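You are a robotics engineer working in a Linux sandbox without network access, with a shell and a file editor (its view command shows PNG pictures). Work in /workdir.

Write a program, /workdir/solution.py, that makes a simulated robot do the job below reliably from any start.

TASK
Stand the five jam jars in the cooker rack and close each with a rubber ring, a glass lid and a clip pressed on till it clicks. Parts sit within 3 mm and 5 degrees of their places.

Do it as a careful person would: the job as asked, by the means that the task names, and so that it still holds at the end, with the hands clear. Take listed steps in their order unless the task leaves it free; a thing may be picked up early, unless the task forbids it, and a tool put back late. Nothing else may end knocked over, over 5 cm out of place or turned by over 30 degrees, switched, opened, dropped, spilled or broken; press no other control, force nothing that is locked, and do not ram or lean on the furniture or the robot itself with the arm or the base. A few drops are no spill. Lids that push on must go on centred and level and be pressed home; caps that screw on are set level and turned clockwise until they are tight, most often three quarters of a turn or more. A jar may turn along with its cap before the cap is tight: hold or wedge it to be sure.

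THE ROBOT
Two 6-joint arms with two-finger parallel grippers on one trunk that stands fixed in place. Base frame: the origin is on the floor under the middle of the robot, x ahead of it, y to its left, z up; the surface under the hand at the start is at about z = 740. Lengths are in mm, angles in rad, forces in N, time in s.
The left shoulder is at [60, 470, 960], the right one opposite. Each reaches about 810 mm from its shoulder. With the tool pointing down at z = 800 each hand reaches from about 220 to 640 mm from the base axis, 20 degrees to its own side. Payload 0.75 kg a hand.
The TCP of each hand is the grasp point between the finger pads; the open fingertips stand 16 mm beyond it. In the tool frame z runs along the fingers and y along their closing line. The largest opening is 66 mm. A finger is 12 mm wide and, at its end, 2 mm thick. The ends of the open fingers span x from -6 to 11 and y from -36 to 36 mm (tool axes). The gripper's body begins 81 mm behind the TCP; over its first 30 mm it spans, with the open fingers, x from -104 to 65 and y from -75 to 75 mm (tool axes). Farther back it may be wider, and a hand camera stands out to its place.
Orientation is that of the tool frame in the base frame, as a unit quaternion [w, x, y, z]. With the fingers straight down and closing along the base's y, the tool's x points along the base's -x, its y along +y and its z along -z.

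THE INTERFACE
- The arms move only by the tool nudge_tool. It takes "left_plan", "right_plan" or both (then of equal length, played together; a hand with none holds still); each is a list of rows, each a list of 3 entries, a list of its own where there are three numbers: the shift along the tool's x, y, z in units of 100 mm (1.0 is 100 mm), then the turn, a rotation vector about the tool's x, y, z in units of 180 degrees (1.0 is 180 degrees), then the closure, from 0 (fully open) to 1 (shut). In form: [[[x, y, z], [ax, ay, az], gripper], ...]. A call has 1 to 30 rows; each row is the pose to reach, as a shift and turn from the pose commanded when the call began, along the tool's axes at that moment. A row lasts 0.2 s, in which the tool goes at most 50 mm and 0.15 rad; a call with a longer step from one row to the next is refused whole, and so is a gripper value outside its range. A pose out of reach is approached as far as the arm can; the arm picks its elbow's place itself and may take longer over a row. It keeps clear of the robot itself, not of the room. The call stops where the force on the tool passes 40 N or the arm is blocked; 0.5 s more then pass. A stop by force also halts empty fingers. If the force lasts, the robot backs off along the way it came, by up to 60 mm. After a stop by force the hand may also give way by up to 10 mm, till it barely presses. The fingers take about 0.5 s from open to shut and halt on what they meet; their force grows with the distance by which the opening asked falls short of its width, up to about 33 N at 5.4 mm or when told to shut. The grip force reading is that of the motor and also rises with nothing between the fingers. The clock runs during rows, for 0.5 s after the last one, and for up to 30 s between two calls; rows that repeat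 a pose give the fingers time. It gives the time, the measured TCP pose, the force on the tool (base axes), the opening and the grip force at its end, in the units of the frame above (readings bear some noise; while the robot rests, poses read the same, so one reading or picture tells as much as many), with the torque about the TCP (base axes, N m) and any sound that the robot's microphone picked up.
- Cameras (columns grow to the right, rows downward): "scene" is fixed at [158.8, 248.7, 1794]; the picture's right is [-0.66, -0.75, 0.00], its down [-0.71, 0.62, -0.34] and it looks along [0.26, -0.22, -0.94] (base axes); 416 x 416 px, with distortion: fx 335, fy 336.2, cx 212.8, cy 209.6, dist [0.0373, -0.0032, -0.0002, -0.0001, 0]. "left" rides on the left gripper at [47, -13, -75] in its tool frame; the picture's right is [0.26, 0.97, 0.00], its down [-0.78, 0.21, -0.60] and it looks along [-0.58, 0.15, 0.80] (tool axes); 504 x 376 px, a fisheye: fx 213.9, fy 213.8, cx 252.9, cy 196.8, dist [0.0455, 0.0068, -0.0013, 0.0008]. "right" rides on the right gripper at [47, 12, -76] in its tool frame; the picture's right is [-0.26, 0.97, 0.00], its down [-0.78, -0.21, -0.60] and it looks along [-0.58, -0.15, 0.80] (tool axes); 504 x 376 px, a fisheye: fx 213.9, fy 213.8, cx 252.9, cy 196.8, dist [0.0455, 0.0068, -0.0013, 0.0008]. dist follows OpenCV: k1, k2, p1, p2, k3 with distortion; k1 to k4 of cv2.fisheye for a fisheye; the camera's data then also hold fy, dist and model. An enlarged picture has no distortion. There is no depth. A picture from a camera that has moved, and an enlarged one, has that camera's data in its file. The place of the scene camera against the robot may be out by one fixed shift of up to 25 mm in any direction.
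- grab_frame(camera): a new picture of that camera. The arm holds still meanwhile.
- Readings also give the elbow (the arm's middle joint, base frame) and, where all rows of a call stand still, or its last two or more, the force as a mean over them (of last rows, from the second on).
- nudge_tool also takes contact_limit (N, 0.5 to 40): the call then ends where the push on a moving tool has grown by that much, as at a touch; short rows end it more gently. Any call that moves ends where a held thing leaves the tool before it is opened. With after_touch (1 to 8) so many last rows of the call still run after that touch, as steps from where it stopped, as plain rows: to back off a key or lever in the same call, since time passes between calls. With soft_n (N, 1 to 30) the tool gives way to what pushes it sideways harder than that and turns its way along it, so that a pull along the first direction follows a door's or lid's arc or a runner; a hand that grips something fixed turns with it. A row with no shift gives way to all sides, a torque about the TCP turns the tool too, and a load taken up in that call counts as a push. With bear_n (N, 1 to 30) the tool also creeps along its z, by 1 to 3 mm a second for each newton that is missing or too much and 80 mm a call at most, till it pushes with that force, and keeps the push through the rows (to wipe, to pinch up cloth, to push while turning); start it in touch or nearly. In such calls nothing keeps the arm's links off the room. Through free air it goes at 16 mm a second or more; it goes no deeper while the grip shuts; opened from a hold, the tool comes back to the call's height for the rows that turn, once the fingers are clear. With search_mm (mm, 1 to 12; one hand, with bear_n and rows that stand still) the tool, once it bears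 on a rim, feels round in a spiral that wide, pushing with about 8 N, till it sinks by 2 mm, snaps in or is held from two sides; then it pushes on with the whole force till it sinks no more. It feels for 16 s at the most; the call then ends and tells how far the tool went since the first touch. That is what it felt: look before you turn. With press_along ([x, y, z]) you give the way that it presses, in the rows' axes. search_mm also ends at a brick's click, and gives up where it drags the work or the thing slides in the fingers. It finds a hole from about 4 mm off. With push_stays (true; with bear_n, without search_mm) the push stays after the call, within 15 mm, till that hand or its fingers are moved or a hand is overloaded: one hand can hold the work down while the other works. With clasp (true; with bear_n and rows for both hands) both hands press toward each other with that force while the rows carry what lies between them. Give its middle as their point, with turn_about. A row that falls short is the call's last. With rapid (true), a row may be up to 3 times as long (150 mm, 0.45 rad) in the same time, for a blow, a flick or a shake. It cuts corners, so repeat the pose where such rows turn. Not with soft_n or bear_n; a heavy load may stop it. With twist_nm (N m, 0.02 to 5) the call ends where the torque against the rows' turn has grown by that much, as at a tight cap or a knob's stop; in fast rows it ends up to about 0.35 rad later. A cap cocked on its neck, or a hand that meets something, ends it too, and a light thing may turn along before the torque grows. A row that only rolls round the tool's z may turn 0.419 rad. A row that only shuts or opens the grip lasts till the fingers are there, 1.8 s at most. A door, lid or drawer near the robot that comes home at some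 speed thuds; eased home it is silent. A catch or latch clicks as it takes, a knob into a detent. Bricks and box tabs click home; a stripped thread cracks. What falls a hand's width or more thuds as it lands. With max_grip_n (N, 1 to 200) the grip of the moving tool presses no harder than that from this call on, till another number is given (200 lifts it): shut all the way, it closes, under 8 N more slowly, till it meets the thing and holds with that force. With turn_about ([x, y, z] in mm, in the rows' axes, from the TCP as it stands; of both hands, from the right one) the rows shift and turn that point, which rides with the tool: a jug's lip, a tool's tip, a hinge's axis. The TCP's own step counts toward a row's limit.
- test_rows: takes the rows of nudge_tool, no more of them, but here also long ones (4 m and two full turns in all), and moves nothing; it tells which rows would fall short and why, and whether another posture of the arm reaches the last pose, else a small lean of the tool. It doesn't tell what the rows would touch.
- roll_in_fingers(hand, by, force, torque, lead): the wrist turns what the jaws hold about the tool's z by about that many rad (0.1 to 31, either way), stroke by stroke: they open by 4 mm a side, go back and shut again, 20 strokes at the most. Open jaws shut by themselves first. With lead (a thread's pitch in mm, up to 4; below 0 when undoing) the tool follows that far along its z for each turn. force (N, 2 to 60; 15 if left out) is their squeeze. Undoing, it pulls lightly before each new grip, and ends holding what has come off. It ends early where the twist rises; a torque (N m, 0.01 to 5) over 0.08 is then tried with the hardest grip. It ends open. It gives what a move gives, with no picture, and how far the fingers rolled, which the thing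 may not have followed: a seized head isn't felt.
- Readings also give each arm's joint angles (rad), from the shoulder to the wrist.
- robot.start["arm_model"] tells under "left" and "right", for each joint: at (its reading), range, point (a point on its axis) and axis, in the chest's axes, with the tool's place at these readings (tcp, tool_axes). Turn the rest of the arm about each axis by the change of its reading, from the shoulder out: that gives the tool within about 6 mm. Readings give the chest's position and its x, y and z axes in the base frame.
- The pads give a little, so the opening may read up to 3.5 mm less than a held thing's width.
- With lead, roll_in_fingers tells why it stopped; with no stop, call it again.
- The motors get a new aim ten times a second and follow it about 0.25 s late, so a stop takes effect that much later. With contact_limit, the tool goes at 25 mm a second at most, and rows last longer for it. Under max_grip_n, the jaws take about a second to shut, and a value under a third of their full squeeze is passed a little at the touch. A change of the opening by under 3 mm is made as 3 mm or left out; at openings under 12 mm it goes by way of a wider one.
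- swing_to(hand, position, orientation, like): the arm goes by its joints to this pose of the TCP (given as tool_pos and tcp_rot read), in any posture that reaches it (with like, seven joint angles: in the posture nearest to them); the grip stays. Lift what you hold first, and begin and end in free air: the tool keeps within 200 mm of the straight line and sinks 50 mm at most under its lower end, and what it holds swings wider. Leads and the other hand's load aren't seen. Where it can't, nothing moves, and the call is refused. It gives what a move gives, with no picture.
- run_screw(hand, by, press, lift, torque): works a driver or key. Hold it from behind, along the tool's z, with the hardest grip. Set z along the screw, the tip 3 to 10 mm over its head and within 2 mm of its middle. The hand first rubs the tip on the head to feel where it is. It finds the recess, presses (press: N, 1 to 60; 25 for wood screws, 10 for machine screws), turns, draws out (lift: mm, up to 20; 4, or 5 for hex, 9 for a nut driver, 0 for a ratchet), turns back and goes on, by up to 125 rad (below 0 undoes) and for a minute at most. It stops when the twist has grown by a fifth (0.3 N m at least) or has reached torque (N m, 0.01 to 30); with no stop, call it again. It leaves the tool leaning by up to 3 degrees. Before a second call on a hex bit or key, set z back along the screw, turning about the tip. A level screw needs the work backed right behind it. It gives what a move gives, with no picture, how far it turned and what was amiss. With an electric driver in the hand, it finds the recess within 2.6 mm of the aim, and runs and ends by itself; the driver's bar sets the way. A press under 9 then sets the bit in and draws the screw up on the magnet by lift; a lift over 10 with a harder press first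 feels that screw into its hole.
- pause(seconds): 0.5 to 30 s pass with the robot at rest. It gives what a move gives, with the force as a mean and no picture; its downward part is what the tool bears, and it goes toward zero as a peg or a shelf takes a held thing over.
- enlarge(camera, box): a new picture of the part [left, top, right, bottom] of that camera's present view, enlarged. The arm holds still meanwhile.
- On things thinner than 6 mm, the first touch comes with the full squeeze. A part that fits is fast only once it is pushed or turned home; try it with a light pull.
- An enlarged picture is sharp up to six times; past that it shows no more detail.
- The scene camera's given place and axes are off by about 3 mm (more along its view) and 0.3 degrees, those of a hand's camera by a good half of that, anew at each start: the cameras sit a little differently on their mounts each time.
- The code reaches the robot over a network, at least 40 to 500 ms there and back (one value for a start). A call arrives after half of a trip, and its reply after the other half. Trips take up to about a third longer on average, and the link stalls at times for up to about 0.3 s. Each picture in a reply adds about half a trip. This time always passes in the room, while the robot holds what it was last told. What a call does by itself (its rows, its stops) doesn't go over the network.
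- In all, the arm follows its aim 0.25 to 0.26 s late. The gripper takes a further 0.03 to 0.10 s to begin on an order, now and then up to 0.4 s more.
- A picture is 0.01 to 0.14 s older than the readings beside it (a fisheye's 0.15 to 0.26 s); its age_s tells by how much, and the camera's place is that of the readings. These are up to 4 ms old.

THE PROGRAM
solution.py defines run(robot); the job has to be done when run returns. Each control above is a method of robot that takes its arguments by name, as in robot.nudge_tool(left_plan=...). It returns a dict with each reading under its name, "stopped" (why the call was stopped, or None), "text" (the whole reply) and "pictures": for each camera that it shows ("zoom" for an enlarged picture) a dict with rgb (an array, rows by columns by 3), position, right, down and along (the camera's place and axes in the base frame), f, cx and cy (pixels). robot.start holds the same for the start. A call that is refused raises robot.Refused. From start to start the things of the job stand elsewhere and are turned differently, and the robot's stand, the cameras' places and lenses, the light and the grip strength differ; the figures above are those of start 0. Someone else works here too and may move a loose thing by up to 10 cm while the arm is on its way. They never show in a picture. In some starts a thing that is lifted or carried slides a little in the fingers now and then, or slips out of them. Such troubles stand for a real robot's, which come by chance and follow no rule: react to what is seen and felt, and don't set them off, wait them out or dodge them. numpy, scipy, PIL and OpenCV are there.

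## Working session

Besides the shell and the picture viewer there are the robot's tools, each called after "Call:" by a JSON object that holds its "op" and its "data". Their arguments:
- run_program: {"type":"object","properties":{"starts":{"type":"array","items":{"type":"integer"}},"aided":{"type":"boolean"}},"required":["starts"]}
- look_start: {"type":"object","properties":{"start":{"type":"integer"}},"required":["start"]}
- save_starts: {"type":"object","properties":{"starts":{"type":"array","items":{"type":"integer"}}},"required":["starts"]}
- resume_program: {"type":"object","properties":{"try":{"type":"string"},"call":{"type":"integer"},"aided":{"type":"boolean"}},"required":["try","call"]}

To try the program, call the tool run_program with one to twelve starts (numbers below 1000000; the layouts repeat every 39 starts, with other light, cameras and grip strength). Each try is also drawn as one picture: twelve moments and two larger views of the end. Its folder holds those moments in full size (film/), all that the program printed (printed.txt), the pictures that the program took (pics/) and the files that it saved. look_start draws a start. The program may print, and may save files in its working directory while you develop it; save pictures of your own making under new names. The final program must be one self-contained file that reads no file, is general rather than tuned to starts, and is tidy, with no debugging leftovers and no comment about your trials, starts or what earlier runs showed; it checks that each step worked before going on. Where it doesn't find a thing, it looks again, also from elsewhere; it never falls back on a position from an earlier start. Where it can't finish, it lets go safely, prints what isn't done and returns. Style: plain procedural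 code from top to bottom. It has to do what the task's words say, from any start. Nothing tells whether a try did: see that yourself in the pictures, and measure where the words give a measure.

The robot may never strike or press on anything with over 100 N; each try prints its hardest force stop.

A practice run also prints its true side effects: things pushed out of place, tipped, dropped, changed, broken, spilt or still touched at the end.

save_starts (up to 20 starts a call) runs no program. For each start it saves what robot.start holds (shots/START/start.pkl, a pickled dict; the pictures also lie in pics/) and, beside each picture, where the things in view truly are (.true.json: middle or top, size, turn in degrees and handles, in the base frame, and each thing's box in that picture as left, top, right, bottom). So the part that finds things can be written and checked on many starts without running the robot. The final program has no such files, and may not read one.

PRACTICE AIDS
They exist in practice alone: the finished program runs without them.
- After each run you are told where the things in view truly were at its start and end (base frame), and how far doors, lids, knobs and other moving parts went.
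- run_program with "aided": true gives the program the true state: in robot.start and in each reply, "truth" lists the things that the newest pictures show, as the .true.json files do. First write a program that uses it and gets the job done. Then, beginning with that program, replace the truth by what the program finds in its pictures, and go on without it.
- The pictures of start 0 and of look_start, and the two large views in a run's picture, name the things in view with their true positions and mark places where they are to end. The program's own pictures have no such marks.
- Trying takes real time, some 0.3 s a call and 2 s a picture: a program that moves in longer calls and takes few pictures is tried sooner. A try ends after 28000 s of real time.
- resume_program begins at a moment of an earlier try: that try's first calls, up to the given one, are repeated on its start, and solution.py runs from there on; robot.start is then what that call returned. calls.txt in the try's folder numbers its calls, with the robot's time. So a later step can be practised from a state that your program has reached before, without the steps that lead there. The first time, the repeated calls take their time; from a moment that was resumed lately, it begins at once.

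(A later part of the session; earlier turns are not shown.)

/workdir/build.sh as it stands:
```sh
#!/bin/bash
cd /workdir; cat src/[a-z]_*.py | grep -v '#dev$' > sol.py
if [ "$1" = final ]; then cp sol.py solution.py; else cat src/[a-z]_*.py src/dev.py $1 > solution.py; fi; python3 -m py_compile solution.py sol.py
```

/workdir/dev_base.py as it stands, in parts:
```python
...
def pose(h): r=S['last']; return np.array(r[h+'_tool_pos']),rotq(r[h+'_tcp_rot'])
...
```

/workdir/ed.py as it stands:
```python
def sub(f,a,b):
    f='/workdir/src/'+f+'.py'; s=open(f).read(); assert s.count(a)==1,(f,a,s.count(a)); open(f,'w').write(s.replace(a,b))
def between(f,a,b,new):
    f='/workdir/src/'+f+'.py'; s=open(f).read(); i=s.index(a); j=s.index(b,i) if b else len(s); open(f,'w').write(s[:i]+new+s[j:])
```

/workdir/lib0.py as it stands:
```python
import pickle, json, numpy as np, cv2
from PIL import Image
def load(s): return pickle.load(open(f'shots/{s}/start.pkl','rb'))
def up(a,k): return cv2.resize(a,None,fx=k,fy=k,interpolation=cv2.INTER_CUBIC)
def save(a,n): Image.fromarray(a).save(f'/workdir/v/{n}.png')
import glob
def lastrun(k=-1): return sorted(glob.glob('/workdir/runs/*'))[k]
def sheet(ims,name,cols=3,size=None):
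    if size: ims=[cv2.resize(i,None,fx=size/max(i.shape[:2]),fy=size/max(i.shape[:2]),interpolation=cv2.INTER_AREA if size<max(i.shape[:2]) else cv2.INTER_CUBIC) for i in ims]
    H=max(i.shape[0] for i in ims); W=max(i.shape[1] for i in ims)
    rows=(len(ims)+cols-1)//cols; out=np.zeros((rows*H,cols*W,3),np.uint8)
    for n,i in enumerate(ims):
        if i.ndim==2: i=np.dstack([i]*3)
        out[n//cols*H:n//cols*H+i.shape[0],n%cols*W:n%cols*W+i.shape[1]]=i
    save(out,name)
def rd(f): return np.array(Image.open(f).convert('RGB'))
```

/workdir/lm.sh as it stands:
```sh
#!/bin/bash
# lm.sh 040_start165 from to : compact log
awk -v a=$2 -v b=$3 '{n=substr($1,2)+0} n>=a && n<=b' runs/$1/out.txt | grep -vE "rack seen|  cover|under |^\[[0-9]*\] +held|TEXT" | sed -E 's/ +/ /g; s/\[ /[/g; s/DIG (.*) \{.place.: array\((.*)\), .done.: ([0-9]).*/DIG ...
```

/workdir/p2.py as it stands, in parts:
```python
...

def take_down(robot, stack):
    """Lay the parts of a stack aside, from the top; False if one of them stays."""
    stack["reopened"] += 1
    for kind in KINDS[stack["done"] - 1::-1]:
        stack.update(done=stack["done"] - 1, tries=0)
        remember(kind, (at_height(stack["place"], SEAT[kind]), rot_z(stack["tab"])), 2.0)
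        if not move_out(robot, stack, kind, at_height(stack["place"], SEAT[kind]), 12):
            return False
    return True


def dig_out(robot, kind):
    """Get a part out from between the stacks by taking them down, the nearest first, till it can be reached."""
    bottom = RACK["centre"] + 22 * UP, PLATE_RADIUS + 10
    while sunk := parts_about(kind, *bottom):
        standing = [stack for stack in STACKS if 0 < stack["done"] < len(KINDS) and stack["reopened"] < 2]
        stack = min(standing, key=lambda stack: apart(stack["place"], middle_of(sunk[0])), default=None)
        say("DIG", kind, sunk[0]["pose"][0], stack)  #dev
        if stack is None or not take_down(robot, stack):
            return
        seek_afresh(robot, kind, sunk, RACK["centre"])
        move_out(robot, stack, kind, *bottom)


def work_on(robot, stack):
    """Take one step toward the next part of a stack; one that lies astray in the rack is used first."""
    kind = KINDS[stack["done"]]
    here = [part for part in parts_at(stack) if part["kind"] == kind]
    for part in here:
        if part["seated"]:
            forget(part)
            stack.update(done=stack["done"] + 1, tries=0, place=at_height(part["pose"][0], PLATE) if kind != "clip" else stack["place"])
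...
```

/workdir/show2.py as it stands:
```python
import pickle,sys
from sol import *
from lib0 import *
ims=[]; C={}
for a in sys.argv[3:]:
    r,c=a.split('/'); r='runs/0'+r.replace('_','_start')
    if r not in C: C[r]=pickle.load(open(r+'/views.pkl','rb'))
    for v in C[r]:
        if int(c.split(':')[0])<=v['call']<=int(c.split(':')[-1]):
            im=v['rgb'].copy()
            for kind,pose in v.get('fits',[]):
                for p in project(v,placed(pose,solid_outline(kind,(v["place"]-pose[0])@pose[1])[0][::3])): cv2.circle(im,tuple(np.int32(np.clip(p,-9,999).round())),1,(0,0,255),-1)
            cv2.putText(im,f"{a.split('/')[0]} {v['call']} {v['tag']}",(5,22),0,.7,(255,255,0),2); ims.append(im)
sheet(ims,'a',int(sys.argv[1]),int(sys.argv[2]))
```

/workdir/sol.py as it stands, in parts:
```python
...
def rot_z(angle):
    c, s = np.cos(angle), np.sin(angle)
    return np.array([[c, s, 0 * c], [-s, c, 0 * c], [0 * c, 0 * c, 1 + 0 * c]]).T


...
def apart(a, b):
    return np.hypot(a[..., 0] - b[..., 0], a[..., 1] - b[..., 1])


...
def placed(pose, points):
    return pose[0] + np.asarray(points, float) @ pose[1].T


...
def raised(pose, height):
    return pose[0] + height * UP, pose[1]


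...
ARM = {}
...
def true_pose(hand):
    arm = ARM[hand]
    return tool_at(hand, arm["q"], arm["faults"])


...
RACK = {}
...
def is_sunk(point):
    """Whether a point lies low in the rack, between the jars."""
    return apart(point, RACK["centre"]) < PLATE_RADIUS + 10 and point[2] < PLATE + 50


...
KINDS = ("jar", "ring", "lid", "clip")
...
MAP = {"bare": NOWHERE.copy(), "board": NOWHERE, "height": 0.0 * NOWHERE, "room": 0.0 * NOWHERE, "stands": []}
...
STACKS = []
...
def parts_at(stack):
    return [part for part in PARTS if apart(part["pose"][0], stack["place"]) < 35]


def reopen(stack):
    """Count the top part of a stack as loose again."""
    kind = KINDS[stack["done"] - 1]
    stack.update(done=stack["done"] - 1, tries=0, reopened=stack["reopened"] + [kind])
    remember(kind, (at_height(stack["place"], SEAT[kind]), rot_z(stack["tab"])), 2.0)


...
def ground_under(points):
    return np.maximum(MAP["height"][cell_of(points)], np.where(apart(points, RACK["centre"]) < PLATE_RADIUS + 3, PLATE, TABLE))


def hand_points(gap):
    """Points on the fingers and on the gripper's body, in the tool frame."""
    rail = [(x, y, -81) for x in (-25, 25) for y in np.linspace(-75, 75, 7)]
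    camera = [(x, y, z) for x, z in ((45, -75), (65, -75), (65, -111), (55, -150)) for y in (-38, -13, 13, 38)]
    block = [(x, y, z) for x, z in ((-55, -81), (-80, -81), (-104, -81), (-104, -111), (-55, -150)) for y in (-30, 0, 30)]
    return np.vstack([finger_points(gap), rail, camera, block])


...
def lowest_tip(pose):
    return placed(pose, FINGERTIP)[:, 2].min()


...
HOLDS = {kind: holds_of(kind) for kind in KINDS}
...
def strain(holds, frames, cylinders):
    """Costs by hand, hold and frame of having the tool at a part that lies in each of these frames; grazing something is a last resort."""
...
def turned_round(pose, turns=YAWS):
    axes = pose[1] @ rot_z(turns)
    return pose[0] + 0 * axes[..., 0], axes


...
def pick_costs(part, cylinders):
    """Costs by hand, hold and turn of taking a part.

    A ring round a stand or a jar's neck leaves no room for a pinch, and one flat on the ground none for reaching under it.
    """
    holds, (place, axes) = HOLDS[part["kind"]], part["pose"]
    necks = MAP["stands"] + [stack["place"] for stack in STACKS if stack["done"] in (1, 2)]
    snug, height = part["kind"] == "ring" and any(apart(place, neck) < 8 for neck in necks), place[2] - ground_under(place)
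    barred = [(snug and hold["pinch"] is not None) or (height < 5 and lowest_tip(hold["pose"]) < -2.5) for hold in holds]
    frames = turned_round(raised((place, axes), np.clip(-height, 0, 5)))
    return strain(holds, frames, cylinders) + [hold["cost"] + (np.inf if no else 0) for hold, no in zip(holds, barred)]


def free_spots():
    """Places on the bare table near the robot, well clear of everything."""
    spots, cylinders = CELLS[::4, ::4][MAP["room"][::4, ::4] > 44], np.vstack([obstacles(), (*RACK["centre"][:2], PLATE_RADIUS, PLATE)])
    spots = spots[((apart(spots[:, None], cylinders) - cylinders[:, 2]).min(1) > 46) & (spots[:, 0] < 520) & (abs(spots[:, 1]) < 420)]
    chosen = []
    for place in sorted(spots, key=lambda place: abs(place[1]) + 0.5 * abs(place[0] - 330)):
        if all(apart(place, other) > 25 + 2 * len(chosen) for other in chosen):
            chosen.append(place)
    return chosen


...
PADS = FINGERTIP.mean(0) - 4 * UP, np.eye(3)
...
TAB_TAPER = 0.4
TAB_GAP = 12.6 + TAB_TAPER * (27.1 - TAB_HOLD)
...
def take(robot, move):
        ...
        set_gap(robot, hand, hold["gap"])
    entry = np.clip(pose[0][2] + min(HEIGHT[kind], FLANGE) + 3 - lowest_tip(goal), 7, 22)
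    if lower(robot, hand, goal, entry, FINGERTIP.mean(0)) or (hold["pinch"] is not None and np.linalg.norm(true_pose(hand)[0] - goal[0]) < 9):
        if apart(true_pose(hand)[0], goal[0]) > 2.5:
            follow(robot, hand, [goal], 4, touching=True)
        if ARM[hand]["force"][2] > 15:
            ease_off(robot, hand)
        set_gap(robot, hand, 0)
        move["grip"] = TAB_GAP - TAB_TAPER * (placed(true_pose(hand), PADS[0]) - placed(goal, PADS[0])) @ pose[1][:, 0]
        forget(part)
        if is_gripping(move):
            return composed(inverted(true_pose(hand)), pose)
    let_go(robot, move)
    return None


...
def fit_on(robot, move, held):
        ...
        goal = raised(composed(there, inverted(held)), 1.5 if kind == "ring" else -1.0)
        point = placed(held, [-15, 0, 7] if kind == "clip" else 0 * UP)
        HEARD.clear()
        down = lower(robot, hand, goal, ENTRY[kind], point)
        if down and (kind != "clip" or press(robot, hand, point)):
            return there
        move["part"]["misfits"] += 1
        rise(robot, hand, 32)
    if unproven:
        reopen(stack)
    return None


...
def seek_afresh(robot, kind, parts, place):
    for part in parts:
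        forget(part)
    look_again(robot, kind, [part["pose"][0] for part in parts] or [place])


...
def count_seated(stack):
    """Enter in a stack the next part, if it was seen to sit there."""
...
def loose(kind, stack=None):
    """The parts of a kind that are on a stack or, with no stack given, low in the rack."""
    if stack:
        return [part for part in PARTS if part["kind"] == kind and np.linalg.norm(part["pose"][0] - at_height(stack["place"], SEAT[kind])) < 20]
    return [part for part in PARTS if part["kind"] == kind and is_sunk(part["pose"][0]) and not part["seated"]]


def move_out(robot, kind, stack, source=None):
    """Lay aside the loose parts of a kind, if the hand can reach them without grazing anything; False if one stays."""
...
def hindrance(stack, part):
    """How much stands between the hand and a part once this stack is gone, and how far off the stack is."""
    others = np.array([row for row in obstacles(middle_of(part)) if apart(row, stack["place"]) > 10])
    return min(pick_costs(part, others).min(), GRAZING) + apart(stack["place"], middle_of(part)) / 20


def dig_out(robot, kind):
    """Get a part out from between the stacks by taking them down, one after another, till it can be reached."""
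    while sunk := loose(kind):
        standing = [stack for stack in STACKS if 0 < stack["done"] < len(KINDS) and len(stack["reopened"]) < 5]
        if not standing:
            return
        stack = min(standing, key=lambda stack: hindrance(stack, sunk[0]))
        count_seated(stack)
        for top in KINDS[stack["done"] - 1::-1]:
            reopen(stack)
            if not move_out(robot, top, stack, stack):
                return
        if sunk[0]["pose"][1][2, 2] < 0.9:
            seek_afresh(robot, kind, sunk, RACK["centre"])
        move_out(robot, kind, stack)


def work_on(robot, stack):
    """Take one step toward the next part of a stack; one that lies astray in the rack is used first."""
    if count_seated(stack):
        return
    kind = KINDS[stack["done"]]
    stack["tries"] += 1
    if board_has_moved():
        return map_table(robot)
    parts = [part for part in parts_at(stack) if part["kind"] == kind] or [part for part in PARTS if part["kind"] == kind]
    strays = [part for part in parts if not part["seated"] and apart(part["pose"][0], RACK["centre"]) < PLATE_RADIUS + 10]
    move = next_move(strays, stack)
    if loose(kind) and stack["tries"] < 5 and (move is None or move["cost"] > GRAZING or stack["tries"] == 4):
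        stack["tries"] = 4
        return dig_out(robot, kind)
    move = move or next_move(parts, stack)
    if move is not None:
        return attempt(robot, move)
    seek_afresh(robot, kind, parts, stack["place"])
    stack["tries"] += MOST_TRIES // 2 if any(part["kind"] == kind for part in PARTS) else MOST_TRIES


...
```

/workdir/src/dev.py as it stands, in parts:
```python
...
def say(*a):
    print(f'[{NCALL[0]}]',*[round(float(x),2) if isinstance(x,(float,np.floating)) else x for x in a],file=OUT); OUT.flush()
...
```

```bash
cd /workdir && ./lm.sh 041_start168 867 1730 | grep -v "sight lid 0.0" | grep -vE "grip (jar|lid|ring 1).* miss|down True|sight jar|sight ring 1.0|stray|sight lid 0.[89]" | cut -c1-95 | head -70
```

```text
[867] INJECT [567.1 30.4 748. ]
[869] PUT FAILED 0.0
[890] sight lid 0.72 [-0.9 -0.3 1.5] deg [0. 0. 0.]
[890] DIG lid [556. 9.2 749.5] stack [620.4, 8.5, 748. ] done 3
[890] MOVE lid left 43 66 6.53 [620.4 8.5 810. ] -> [510. 360. 740.] relay
[915] sight lid 0.75 [0. -0.3 -0.4] deg [0. 0. 135.]
[915] MOVE ring right 43 32 49.86 [620.4 8.5 808. ] -> [620.4 8.5 808. ] seat
[928] DIG lid [556. 9.2 749.5] stack [620.2, 8.5, 748. ] done 2
[928] MOVE ring right 43 32 48.09 [620.2 8.5 808. ] -> [620.2 8.5 808. ] seat
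[940] DIG lid [556. 9.2 749.5] stack [620.2, 8.8, 748. ] done 2
[940] MOVE ring right 43 32 48.03 [620.2 8.8 808. ] -> [620.2 8.8 808. ] seat
[952] DIG lid [556. 9.2 749.5] stack [620. , 8.6, 748. ] done 2
[952] MOVE ring right 43 32 48.7 [620. 8.6 808. ] -> [620. 8.6 808. ] seat
[964] DIG lid [556. 9.2 749.5] stack [562. , -56.9, 748. ] done 3
[964] MOVE lid right 32 66 4.2 [562. -56.9 810. ] -> [390. 60. 740.] relay
[987] MOVE ring right 32 32 8.42 [562. -56.9 808. ] -> [450. -280. 746.] relay
[1017] MOVE jar right 32 66 4.54 [562. -56.9 748. ] -> [490. -160. 740.] relay
[1040] DIG lid [556. 9.2 749.5] stack [576.6, 84.8, 748. ] done 3
[1040] MOVE lid left 20 66 3.58 [576.6 84.8 810. ] -> [350. -20. 740.] relay
[1066] MOVE ring left 20 32 6.66 [576.6 84.8 808. ] -> [410. 400. 746.] relay
[1091] MOVE jar left 20 66 3.89 [576.6 84.8 748. ] -> [410. 140. 740.] relay
[1118] DIG lid [556. 9.2 749.5] stack [483.2, -23.5, 748. ] done 2
[1118] MOVE ring right 20 32 5.88 [483.2 -23.5 808. ] -> [390. -120. 746.] relay
[1147] MOVE jar right 20 66 3.46 [483.2 -23.5 748. ] -> [390. -200. 740.] relay
[1172] DIG lid [556. 9.2 749.5] stack [488.7, 62.2, 748. ] done 3
[1172] MOVE lid right 32 66 4.55 [488.7 62.2 810. ] -> [410. -380. 740.] relay
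[1197] MOVE jar right 32 66 0.57 [389.7 -199.3 739.5] -> [562. -56.9 748. ] seat
[1224] MOVE jar right 20 66 0.36 [490.1 -160.1 739.7] -> [483.2 -23.5 748. ] seat
[1254] MOVE jar left 20 66 0.36 [409.3 138.3 739.8] -> [576.6 84.8 748. ] seat
[1283] MOVE ring left 20 32 1.0 [488.7 62.2 808. ] -> [574.2 84.2 808. ] seat
[1310] MOVE ring left 0 32 2.32 [409.8 398.9 739.8] -> [488.7 62.2 808. ] seat
[1328] MOVE ring left 0 32 2.28 [494.1 444.3 741.7] -> [488.7 62.2 808. ] seat
[1353] MOVE ring right 43 32 4.47 [450.9 -278.3 740.1] -> [565.1 -58.2 808. ] seat
[1380] STOP stopped in row 5 (right hand): the held thing left the tool; the commanded pose is 
[1380] down False miss [-0.1 0.3 -0.7] F [-2.3 -1.9 1.5] 0.0
[1381] PUT FAILED 0.0
[1395] sight ring 0.96 [0. 0.1 0.6] deg [-1.3 13.1 0.1]
[1400] MOVE ring right 53 32 7.6 [572.8 -57.2 811.6] -> [565.1 -58.2 808. ] seat
[1406] sight ring 0.97 [0.1 0. -0.2] deg [-2. 13.9 0.1]
[1413] grip ring 0.0 miss [-0.5 0.3 -4. ] F [1.9 1.6 0.8] 12.67
[1413] NOT GRIPPED [-0.5 0.3 -4. ] F [1.9 1.6 0.8]
[1426] sight ring 0.95 [1.1 -0. -1.9] deg [0. 0. 0.]
[1431] DIG ring [626.4 -46.1 748.1] stack [565.1, -58.2, 748. ] done 1
[1431] MOVE jar right 32 66 4.56 [565.1 -58.2 748. ] -> [390. -200. 740.] relay
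[1458] MOVE ring right 48 17 15.32 [626.4 -46.1 748.1] -> [470. -320. 746.] relay
[1469] grip ring 5.8 miss [0.9 0.5 0.6] F [-3.4 -1.5 2. ] 13.19
[1485] MOVE jar right 32 66 0.77 [388.6 -199.5 739.7] -> [565.1 -58.2 748. ] seat
[1514] MOVE ring right 43 32 4.69 [469.4 -321.2 739.6] -> [565.2 -57.1 808. ] seat
[1538] STOP stopped in row 4 (right hand): the held thing left the tool; the commanded pose is 
[1538] down False miss [-0.4 0.5 -0.8] F [-1. -0.4 0.7] 0.0
[1539] PUT FAILED 0.0
[1553] sight ring 0.96 [-4.5 -4.4 12.7] deg [-5.1 48.8 0.5]
[1558] DIG ring [605.7 -47.8 770.1] stack [565.2, -57.1, 748. ] done 1
[1558] MOVE jar right 32 66 4.58 [565.2 -57.1 748. ] -> [390. -200. 740.] relay
[1594] sight ring 0.97 [0.1 -0.2 -1.2] deg [-6.5 20.8 0.2]
[1599] DIG ring [599.4 -48.4 757.9] stack [481.6, -24.8, 748. ] done 1
[1599] MOVE jar right 20 66 3.21 [481.6 -24.8 748. ] -> [470. -140. 740.] relay
[1624] DIG ring [599.4 -48.4 757.9] stack [573.8, 85.1, 748. ] done 2
[1624] MOVE ring left 20 32 7.72 [573.8 85.1 808. ] -> [410. 400. 746.] relay
[1654] MOVE jar left 20 66 3.8 [573.8 85.1 748. ] -> [410. 140. 740.] relay
[1680] DIG ring [599.4 -48.4 757.9] stack [488.5, 60.8, 748. ] done 2
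[1680] MOVE jar right 32 66 0.65 [469.2 -140. 739.4] -> [565.2 -57.1 748. ] seat
[1703] down False miss [2.7 2.1 18.9] F [-4.6 -2.5 7.5] 55.0
[1713] down False miss [2.5 2.3 18.9] F [-3.5 -1.9 6.8] 55.0
[1724] down False miss [2.4 1.7 18.8] F [-6.7 -6.2 8.8] 55.0
[1725] PUT FAILED 55.0
```

```bash
cd /workdir && cat > p6.py <<'EOF'
from ed import *
sub('d_world','def reopen(stack):','def reopen(stack, seated):')
sub('d_world','rot_z(stack["tab"])), 2.0)','rot_z(stack["tab"])), 2.0, seated)')
sub('f_job','''    if unproven:
        reopen(stack)''','''    if unproven:
        reopen(stack, seated=False)''')
between('f_job','def dig_out','def work_on','''def take_down(robot, stack):
    """Lay the parts of a stack aside, from the top; False if one of them stays."""
    count_seated(stack)
    for kind in KINDS[stack["done"] - 1::-1]:
        reopen(stack, seated=True)
        if not move_out(robot, kind, stack, stack):
            return False
    return True


def dig_out(robot, kind):
    """Get a part out from between the stacks by taking them down, one after another, till it can be reached."""
    barred = []
    while sunk := loose(kind):
        standing = [k for k, stack in enumerate(STACKS) if 0 < stack["done"] < len(KINDS) and len(stack["reopened"]) < 9 and k not in barred
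                    and all(part["seated"] or is_sunk(part["pose"][0]) for part in parts_at(stack))]
        if not standing:
            return
        k = min(standing, key=lambda k: hindrance(STACKS[k], sunk[0]))
        say("DIG", kind, sunk[0]["pose"][0], STACKS[k])  #dev
        if not take_down(robot, STACKS[k]):
            count_seated(STACKS[k])
            barred.append(k)
            continue
        barred.clear()
        if sunk[0]["pose"][1][2, 2] < 0.9:
            seek_afresh(robot, kind, sunk, RACK["centre"])
        move_out(robot, kind, STACKS[k])


''')
sub('d_world','def hand_points(gap):','''def is_grounded(pose):
    return pose[0][2] < ground_under(pose[0]) + 5


def hand_points(gap):''')
between('e_plan','    holds, (place, axes) = HOLDS','def free_spots','''    holds, pose = HOLDS[part["kind"]], part["pose"]
    necks = MAP["stands"] + [stack["place"] for stack in STACKS if stack["done"] in (1, 2)]
    snug = part["kind"] == "ring" and any(apart(pose[0], neck) < 8 for neck in necks)
    barred = [(snug and hold["pinch"] is not None) or (is_grounded(pose) and lowest_tip(hold["pose"]) < -2.5) for hold in holds]
    frames = turned_round(raised(pose, np.clip(ground_under(pose[0]) - pose[0][2], 0, 5)))
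    return strain(holds, frames, cylinders) + [hold["cost"] + (np.inf if no else 0) for hold, no in zip(holds, barred)]


''')
sub('f_job','''        move["grip"] = TAB_GAP - TAB_TAPER * (placed(true_pose(hand), PADS[0]) - placed(goal, PADS[0])) @ pose[1][:, 0]
''','''        farther_out = (placed(true_pose(hand), PADS[0]) - placed(goal, PADS[0])) @ pose[1][:, 0]
        move["grip"] = ARM[hand]["gap"] if is_grounded(pose) else TAB_GAP - TAB_TAPER * farther_out
''')
EOF
python3 p6.py && ./build.sh exp/rackdrop.py && for r in "041_start168 1362 1381" "041_start168 1520 1539" "040_start164 985 1006" "041_start167 330 440" "041_start167 895 1100"; do set -- $r; echo == $r; awk -v a=$2 -v b=$3 '{n=substr($1,2)+0} n>=a && n<=b' runs/$1/out.txt | grep -vE "rack seen|  cover|TEXT|stray|jar|lid" | sed -E 's/ +/ /g; s/\[ /[/g' | cut -c1-100; done; OMP_NUM_THREADS=1 timeout 200 python3 show2.py 4 380 41_168/1368:1378 41_168/1528:1536 40_164/995:1003 41_168/1330:1350
```

```text
== 041_start168 1362 1381
[1369] grip ring 10.2 miss [-1. -0.9 2.1] F [-5.5 -2.2 6.6] 12.61
[1375] held ring 0.62 [1.4 -0.7 1.5] deg [1. 0.8 0.3]
[1380] STOP stopped in row 5 (right hand): the held thing left the tool; the commanded pose is now t
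[1380] down False miss [-0.1 0.3 -0.7] F [-2.3 -1.9 1.5] 0.0
[1381] PUT FAILED 0.0
== 041_start168 1520 1539
[1526] grip ring 10.2 miss [-0.2 -0.9 2.7] F [-4.9 -1.8 7.2] 12.54
[1532] held ring 0.65 [1.9 0.1 1.9] deg [2. 0.7 -0.9]
[1538] STOP stopped in row 4 (right hand): the held thing left the tool; the commanded pose is now t
[1538] down False miss [-0.4 0.5 -0.8] F [-1. -0.4 0.7] 0.0
[1539] PUT FAILED 0.0
== 040_start164 985 1006
[986] sight ring 1.02 [-0.8 -0.1 -0.3] deg [0. 0. 0.]
[994] grip ring 10.4 miss [-0.4 -3.1 2.3] F [-5.7 1.1 9.3] 11.83
[1000] held ring 0.62 [1.8 -1. 1.1] deg [-1.1 0.5 -0.7]
[1005] STOP stopped in row 6 (left hand): the held thing left the tool; the commanded pose is now th
[1005] down False miss [0.4 -0.7 3.2] F [1.1 -0.4 2.3] 0.0
[1006] PUT FAILED 0.0
== 041_start167 330 440
[333] sight ring 0.99 [0.4 -0.6 2.6] deg [4.3 4.2 0. ]
[333] MOVE ring right 43 32 7.25 [552.7 72.4 810.6] -> [552.1 72.6 808. ] seat
[338] sight ring 0.99 [-0.2 -0.3 0.7] deg [4.1 4.2 -0.1]
[345] grip ring 0.0 miss [1.6 -0.8 0.2] F [0.3 0.1 1.3] 12.8
[345] NOT GRIPPED [1.6 -0.8 0.2] F [0.3 0.1 1.3]
[372] sight ring 0.9 [-0.4 1. 2.6] deg [63.7 111. 126. ]
[372] DIG ring [530.7 48.6 773.2] {'place': array([552.1, 72.6, 748. ]), 'done': 1, 'tab': 0.0, 'tri
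[413] sight ring 0.91 [-0.4 -2.1 -0.5] deg [-76.2 42. 0.3]
[413] MOVE ring left 32 17 10.16 [530.5 46.6 772.6] -> [410. 220. 746.] relay
[417] sight ring 0.99 [0.5 2.1 2.3] deg [-76.1 42.8 0. ]
[424] grip ring 1.4 miss [-2.3 -0.5 -2.7] F [-4.7 5.1 0.9] 13.67
[435] STOP stopped in row 4 (left hand): the held thing left the tool; the commanded pose is now the
[435] PUT FAILED 0.0
== 041_start167 895 1100
[913] NOT GRIPPED [2.2 2. 5.1] F [-1.7 -1.2 1.7]
[963] under socket 0.76 [0.2 -0.3 0. ] deg [0. 0. 0.]
[968] down True miss [0.7 -0.1 1.8] F [-1.7 -2.1 2.8] 54.9
[988] under socket 0.76 [-0.9 1.8 0. ] deg [0. 0. 0.]
[994] down True miss [1.7 -0.4 1.2] F [-1.4 -1.5 1.9] 54.9
[997] MOVE ring right 43 32 4.58 [450.4 -317.9 740.3] -> [562.4 -68.8 808. ] seat
[1004] sight ring 1.02 [-0.1 -0.1 0.4] deg [0. 0. 0.]
[1010] grip ring 11.2 miss [0.5 0.9 2. ] F [-3.8 -1.9 4.2] 13.15
[1016] held ring 0.65 [1.6 -0.3 0.5] deg [1.4 -0.7 -1. ]
[1021] down True miss [0.8 -0.5 2.4] F [0.6 0.5 1.8] 10.9
[1025] sight ring 0.97 [3.6 0.1 3.3] deg [-2. 8.3 0. ]
[1025] MOVE ring right 43 32 5.47 [565.9 -69. 811.3] -> [562.4 -68.8 808. ] seat
[1030] sight ring 0.97 [0.3 -0. 0.4] deg [-2.2 8.6 0.1]
[1038] grip ring 0.0 miss [0.6 -2.7 -0.3] F [4.9 4. -2. ] 12.7
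[1038] NOT GRIPPED [0.6 -2.7 -0.3] F [4.9 4. -2. ]
[1051] sight ring 0.97 [-0.4 0.1 0.4] deg [-13.3 9.2 0.1]
[1056] MOVE ring right 53 32 6.87 [564.3 -60.9 808.8] -> [562.4 -68.8 808. ] seat
[1062] sight ring 0.96 [-0.5 -0.9 2.4] deg [-14.5 10.5 -0.1]
[1070] grip ring 0.0 miss [-0.4 0.9 -1.6] F [-2.4 -2.2 1.6] 12.68
[1070] NOT GRIPPED [-0.4 0.9 -1.6] F [-2.4 -2.2 1.6]
[1083] sight ring 0.83 [3. 1.2 -5.6] deg [-9. 20. 0.1]
```

View /workdir/v/a.png

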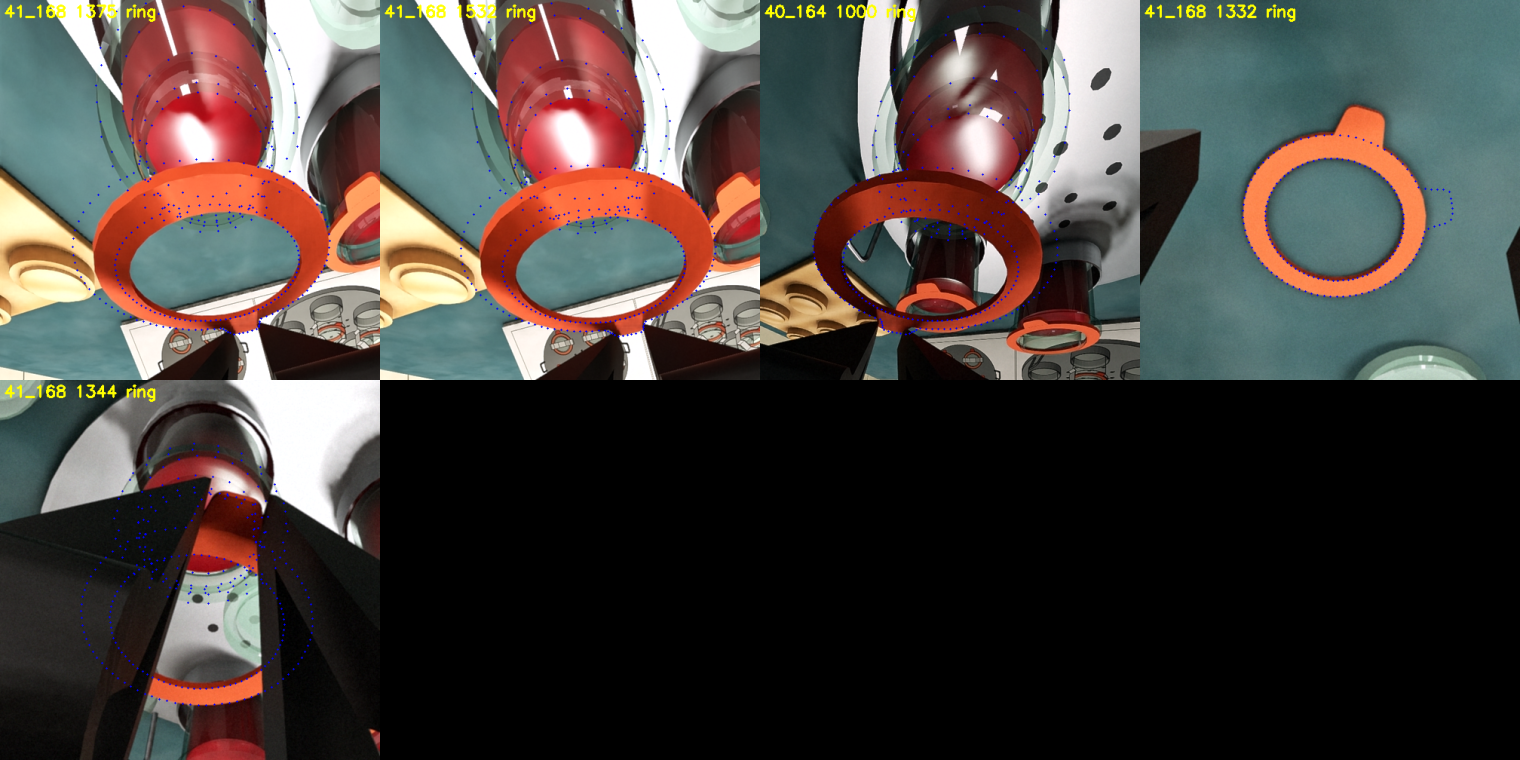

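```bash
cd /workdir; ls; wc -l src/*.py; cat build.sh; cat exp/full.py; cat exp/rackdrop.py; cat exp/drop.py
```

```text
__pycache__
again_023_start2.pkl
again_023_start4.pkl
again_023_start6.pkl
body2.pkl
build.sh
cal.pkl
cal1.py
cal2.py
cal3.py
cand.pkl
casts.pkl
colours.pkl
dev_base.py
dev_vis.py
ed.py
exp
geo1.py
geo2.py
geo3.py
geo4.py
geo5.py
geo6.py
heldviews.pkl
lg.py
lib0.py
lm.sh
mock.py
o1.txt
o2.txt
p1.py
p2.py
p3.py
p4.py
p5.py
p6.py
pics
rackviews.pkl
runs
shots
show.py
show2.py
sights_clip.pkl
sights_jar.pkl
sights_lid.pkl
sights_ring.pkl
sol.py
solution.py
src
src_old1
src_old2
src_old3
src_old4
src_old5
src_old6
st.sh
st2.sh
start0
strays.pkl
t1.py
t10.py
t11.py
t12.py
t13.py
t14.py
t15.py
t15b.py
t16.py
t17.py
t18.py
t19.py
t2.py
t20.py
t21.py
t22.py
t23.py
t24.py
t25.py
t26.py
t27.py
t28.py
t29.py
t3.py
t30.py
t31.py
t32.py
t33.py
t34.py
t35.py
t36.py
t37.py
t38.py
t39.py
t4.py
t40.py
t41.py
t42.py
t43.py
t44.py
t45.py
t46.py
t47.py
t48.py
t49.py
t5.py
t50.py
t51.py
t52.py
t53.py
t54.py
t55.py
t56.py
t57.py
t58.py
t59.py
t6.py
t60.py
t61.py
t62.py
t63.py
t64.py
t65.py
t66.py
t67.py
t68.py
t7.py
t70.py
t71.py
t72.py
t8.py
t9.py
v
  471 src/a_core.py
  161 src/b_rack.py
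  317 src/c_parts.py
  265 src/d_world.py
   52 src/dev.py
  245 src/e_plan.py
  444 src/f_job.py
 1955 total
#!/bin/bash
cd /workdir; cat src/[a-z]_*.py | grep -v '#dev$' > sol.py
if [ "$1" = final ]; then cp sol.py solution.py; else cat src/[a-z]_*.py src/dev.py $1 > solution.py; fi; python3 -m py_compile solution.py sol.py
main=job
# test of the recovery: parts are let go over the rack
CAP[0]=2400
RNG=np.random.default_rng(); PLAN={}; PENDING=[None]
_carry=carry_out; _fit=fit_on
def carry_out(robot,move):
    k=move['kind']; PLAN[k][0]+=bool(move['stack']) and not any(s['tries']>1 for s in STACKS); PENDING[0]=move['stack'] and PLAN[k][0] in PLAN[k][1]
    if PENDING[0]: PLAN[k][1].discard(PLAN[k][0])
    r=_carry(robot,move); PENDING[0]=None; return r
def fit_on(robot,move,held):
    if not PENDING[0]: return _fit(robot,move,held)
    hand=move['hand']; goal=composed(move['end'],inverted(held))
    for _ in range(30):
        to=RACK['centre']+RNG.uniform(*WHERE[move['kind']])*flat(RNG.uniform(0,7)); g=(goal[0]+at_height(to-move['end'][0],0),goal[1]); g=raised(g,RNG.uniform(50,80))
        if joint_margin(hand,joints_to_reach(hand,g))>0.03 and min(apart(to,s['place']) for s in STACKS)>28: break
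    travel(robot,hand,g); say('INJECT',to); set_gap(robot,hand,ARM[hand]['gap']+9); set_gap(robot,hand,0); return None
def fill_rack(robot):
    for _ in range(2):
        while unfinished := [stack for stack in STACKS if stack["done"] < UPTO and stack["tries"] < MOST_TRIES]:
            work_on(robot, min(unfinished, key=precedence))
        for stack in STACKS: stack["tries"] = 0
def main(robot):
    for k,n in DROPS.items(): PLAN[k]=[0,set(RNG.choice(np.arange(1,6),n,replace=False))]
    job(robot)
DROPS=dict(jar=0,ring=2,lid=1,clip=0); UPTO=3; WHERE=dict(jar=(0,90),ring=(10,95),lid=(0,45),clip=(0,90))
# test of the recovery: the fingers open once or twice per kind somewhere on the way
CAP[0]=2400
RNG=np.random.default_rng(); PLAN={}; PENDING=[None]
_carry=carry_out; _swing=swing; _follow=follow
def carry_out(robot,move):
    k=move['kind']; PLAN[k][0]+=1; PENDING[0]=RNG.choice(['rise','swing','swing','swing','down']) if PLAN[k][0] in PLAN[k][1] else None
    r=_carry(robot,move); PENDING[0]=None; return r
def drop(robot,hand,way):
    say('INJECT',PENDING[0],true_pose(hand)[0]); PENDING[0]=None; s=ARM[hand]['sent']; c=max(0,1-(ARM[hand]['gap']+9)/66)
    send(robot,hand,[(s[0]+way*k,s[1]) for k in (1,2,3,3,3)],[c]*5); set_gap(robot,hand,0); return False
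def swing(robot,hand,q):
    if len(ARM[hand]['load']) and PENDING[0]=='swing':
        q0=ARM[hand]['q']; f=RNG.uniform(0,.9); _swing(robot,hand,q0+f*(q-q0)); d=tool_at(hand,q)[0]-ARM[hand]['read'][0]
        return drop(robot,hand,d/np.linalg.norm(d)*min(20,np.linalg.norm(d)/3)*[1,1,0])
    r=_swing(robot,hand,q)
    if len(ARM[hand]['load']) and PENDING[0]=='down': return drop(robot,hand,-5*UP)
    return r
def follow(robot,hand,goals,step=35.,touching=False):
    r=_follow(robot,hand,goals,step,touching)
    if len(ARM[hand]['load']) and PENDING[0]=='rise': return drop(robot,hand,RNG.uniform(3,14)*UP)
    return r
def main(robot):
    for k,n in DROPS.items(): PLAN[k]=[0,set(RNG.choice(np.arange(1,6),n,replace=False))]
    job(robot)
DROPS=dict(jar=1,ring=2,lid=1,clip=1)
```

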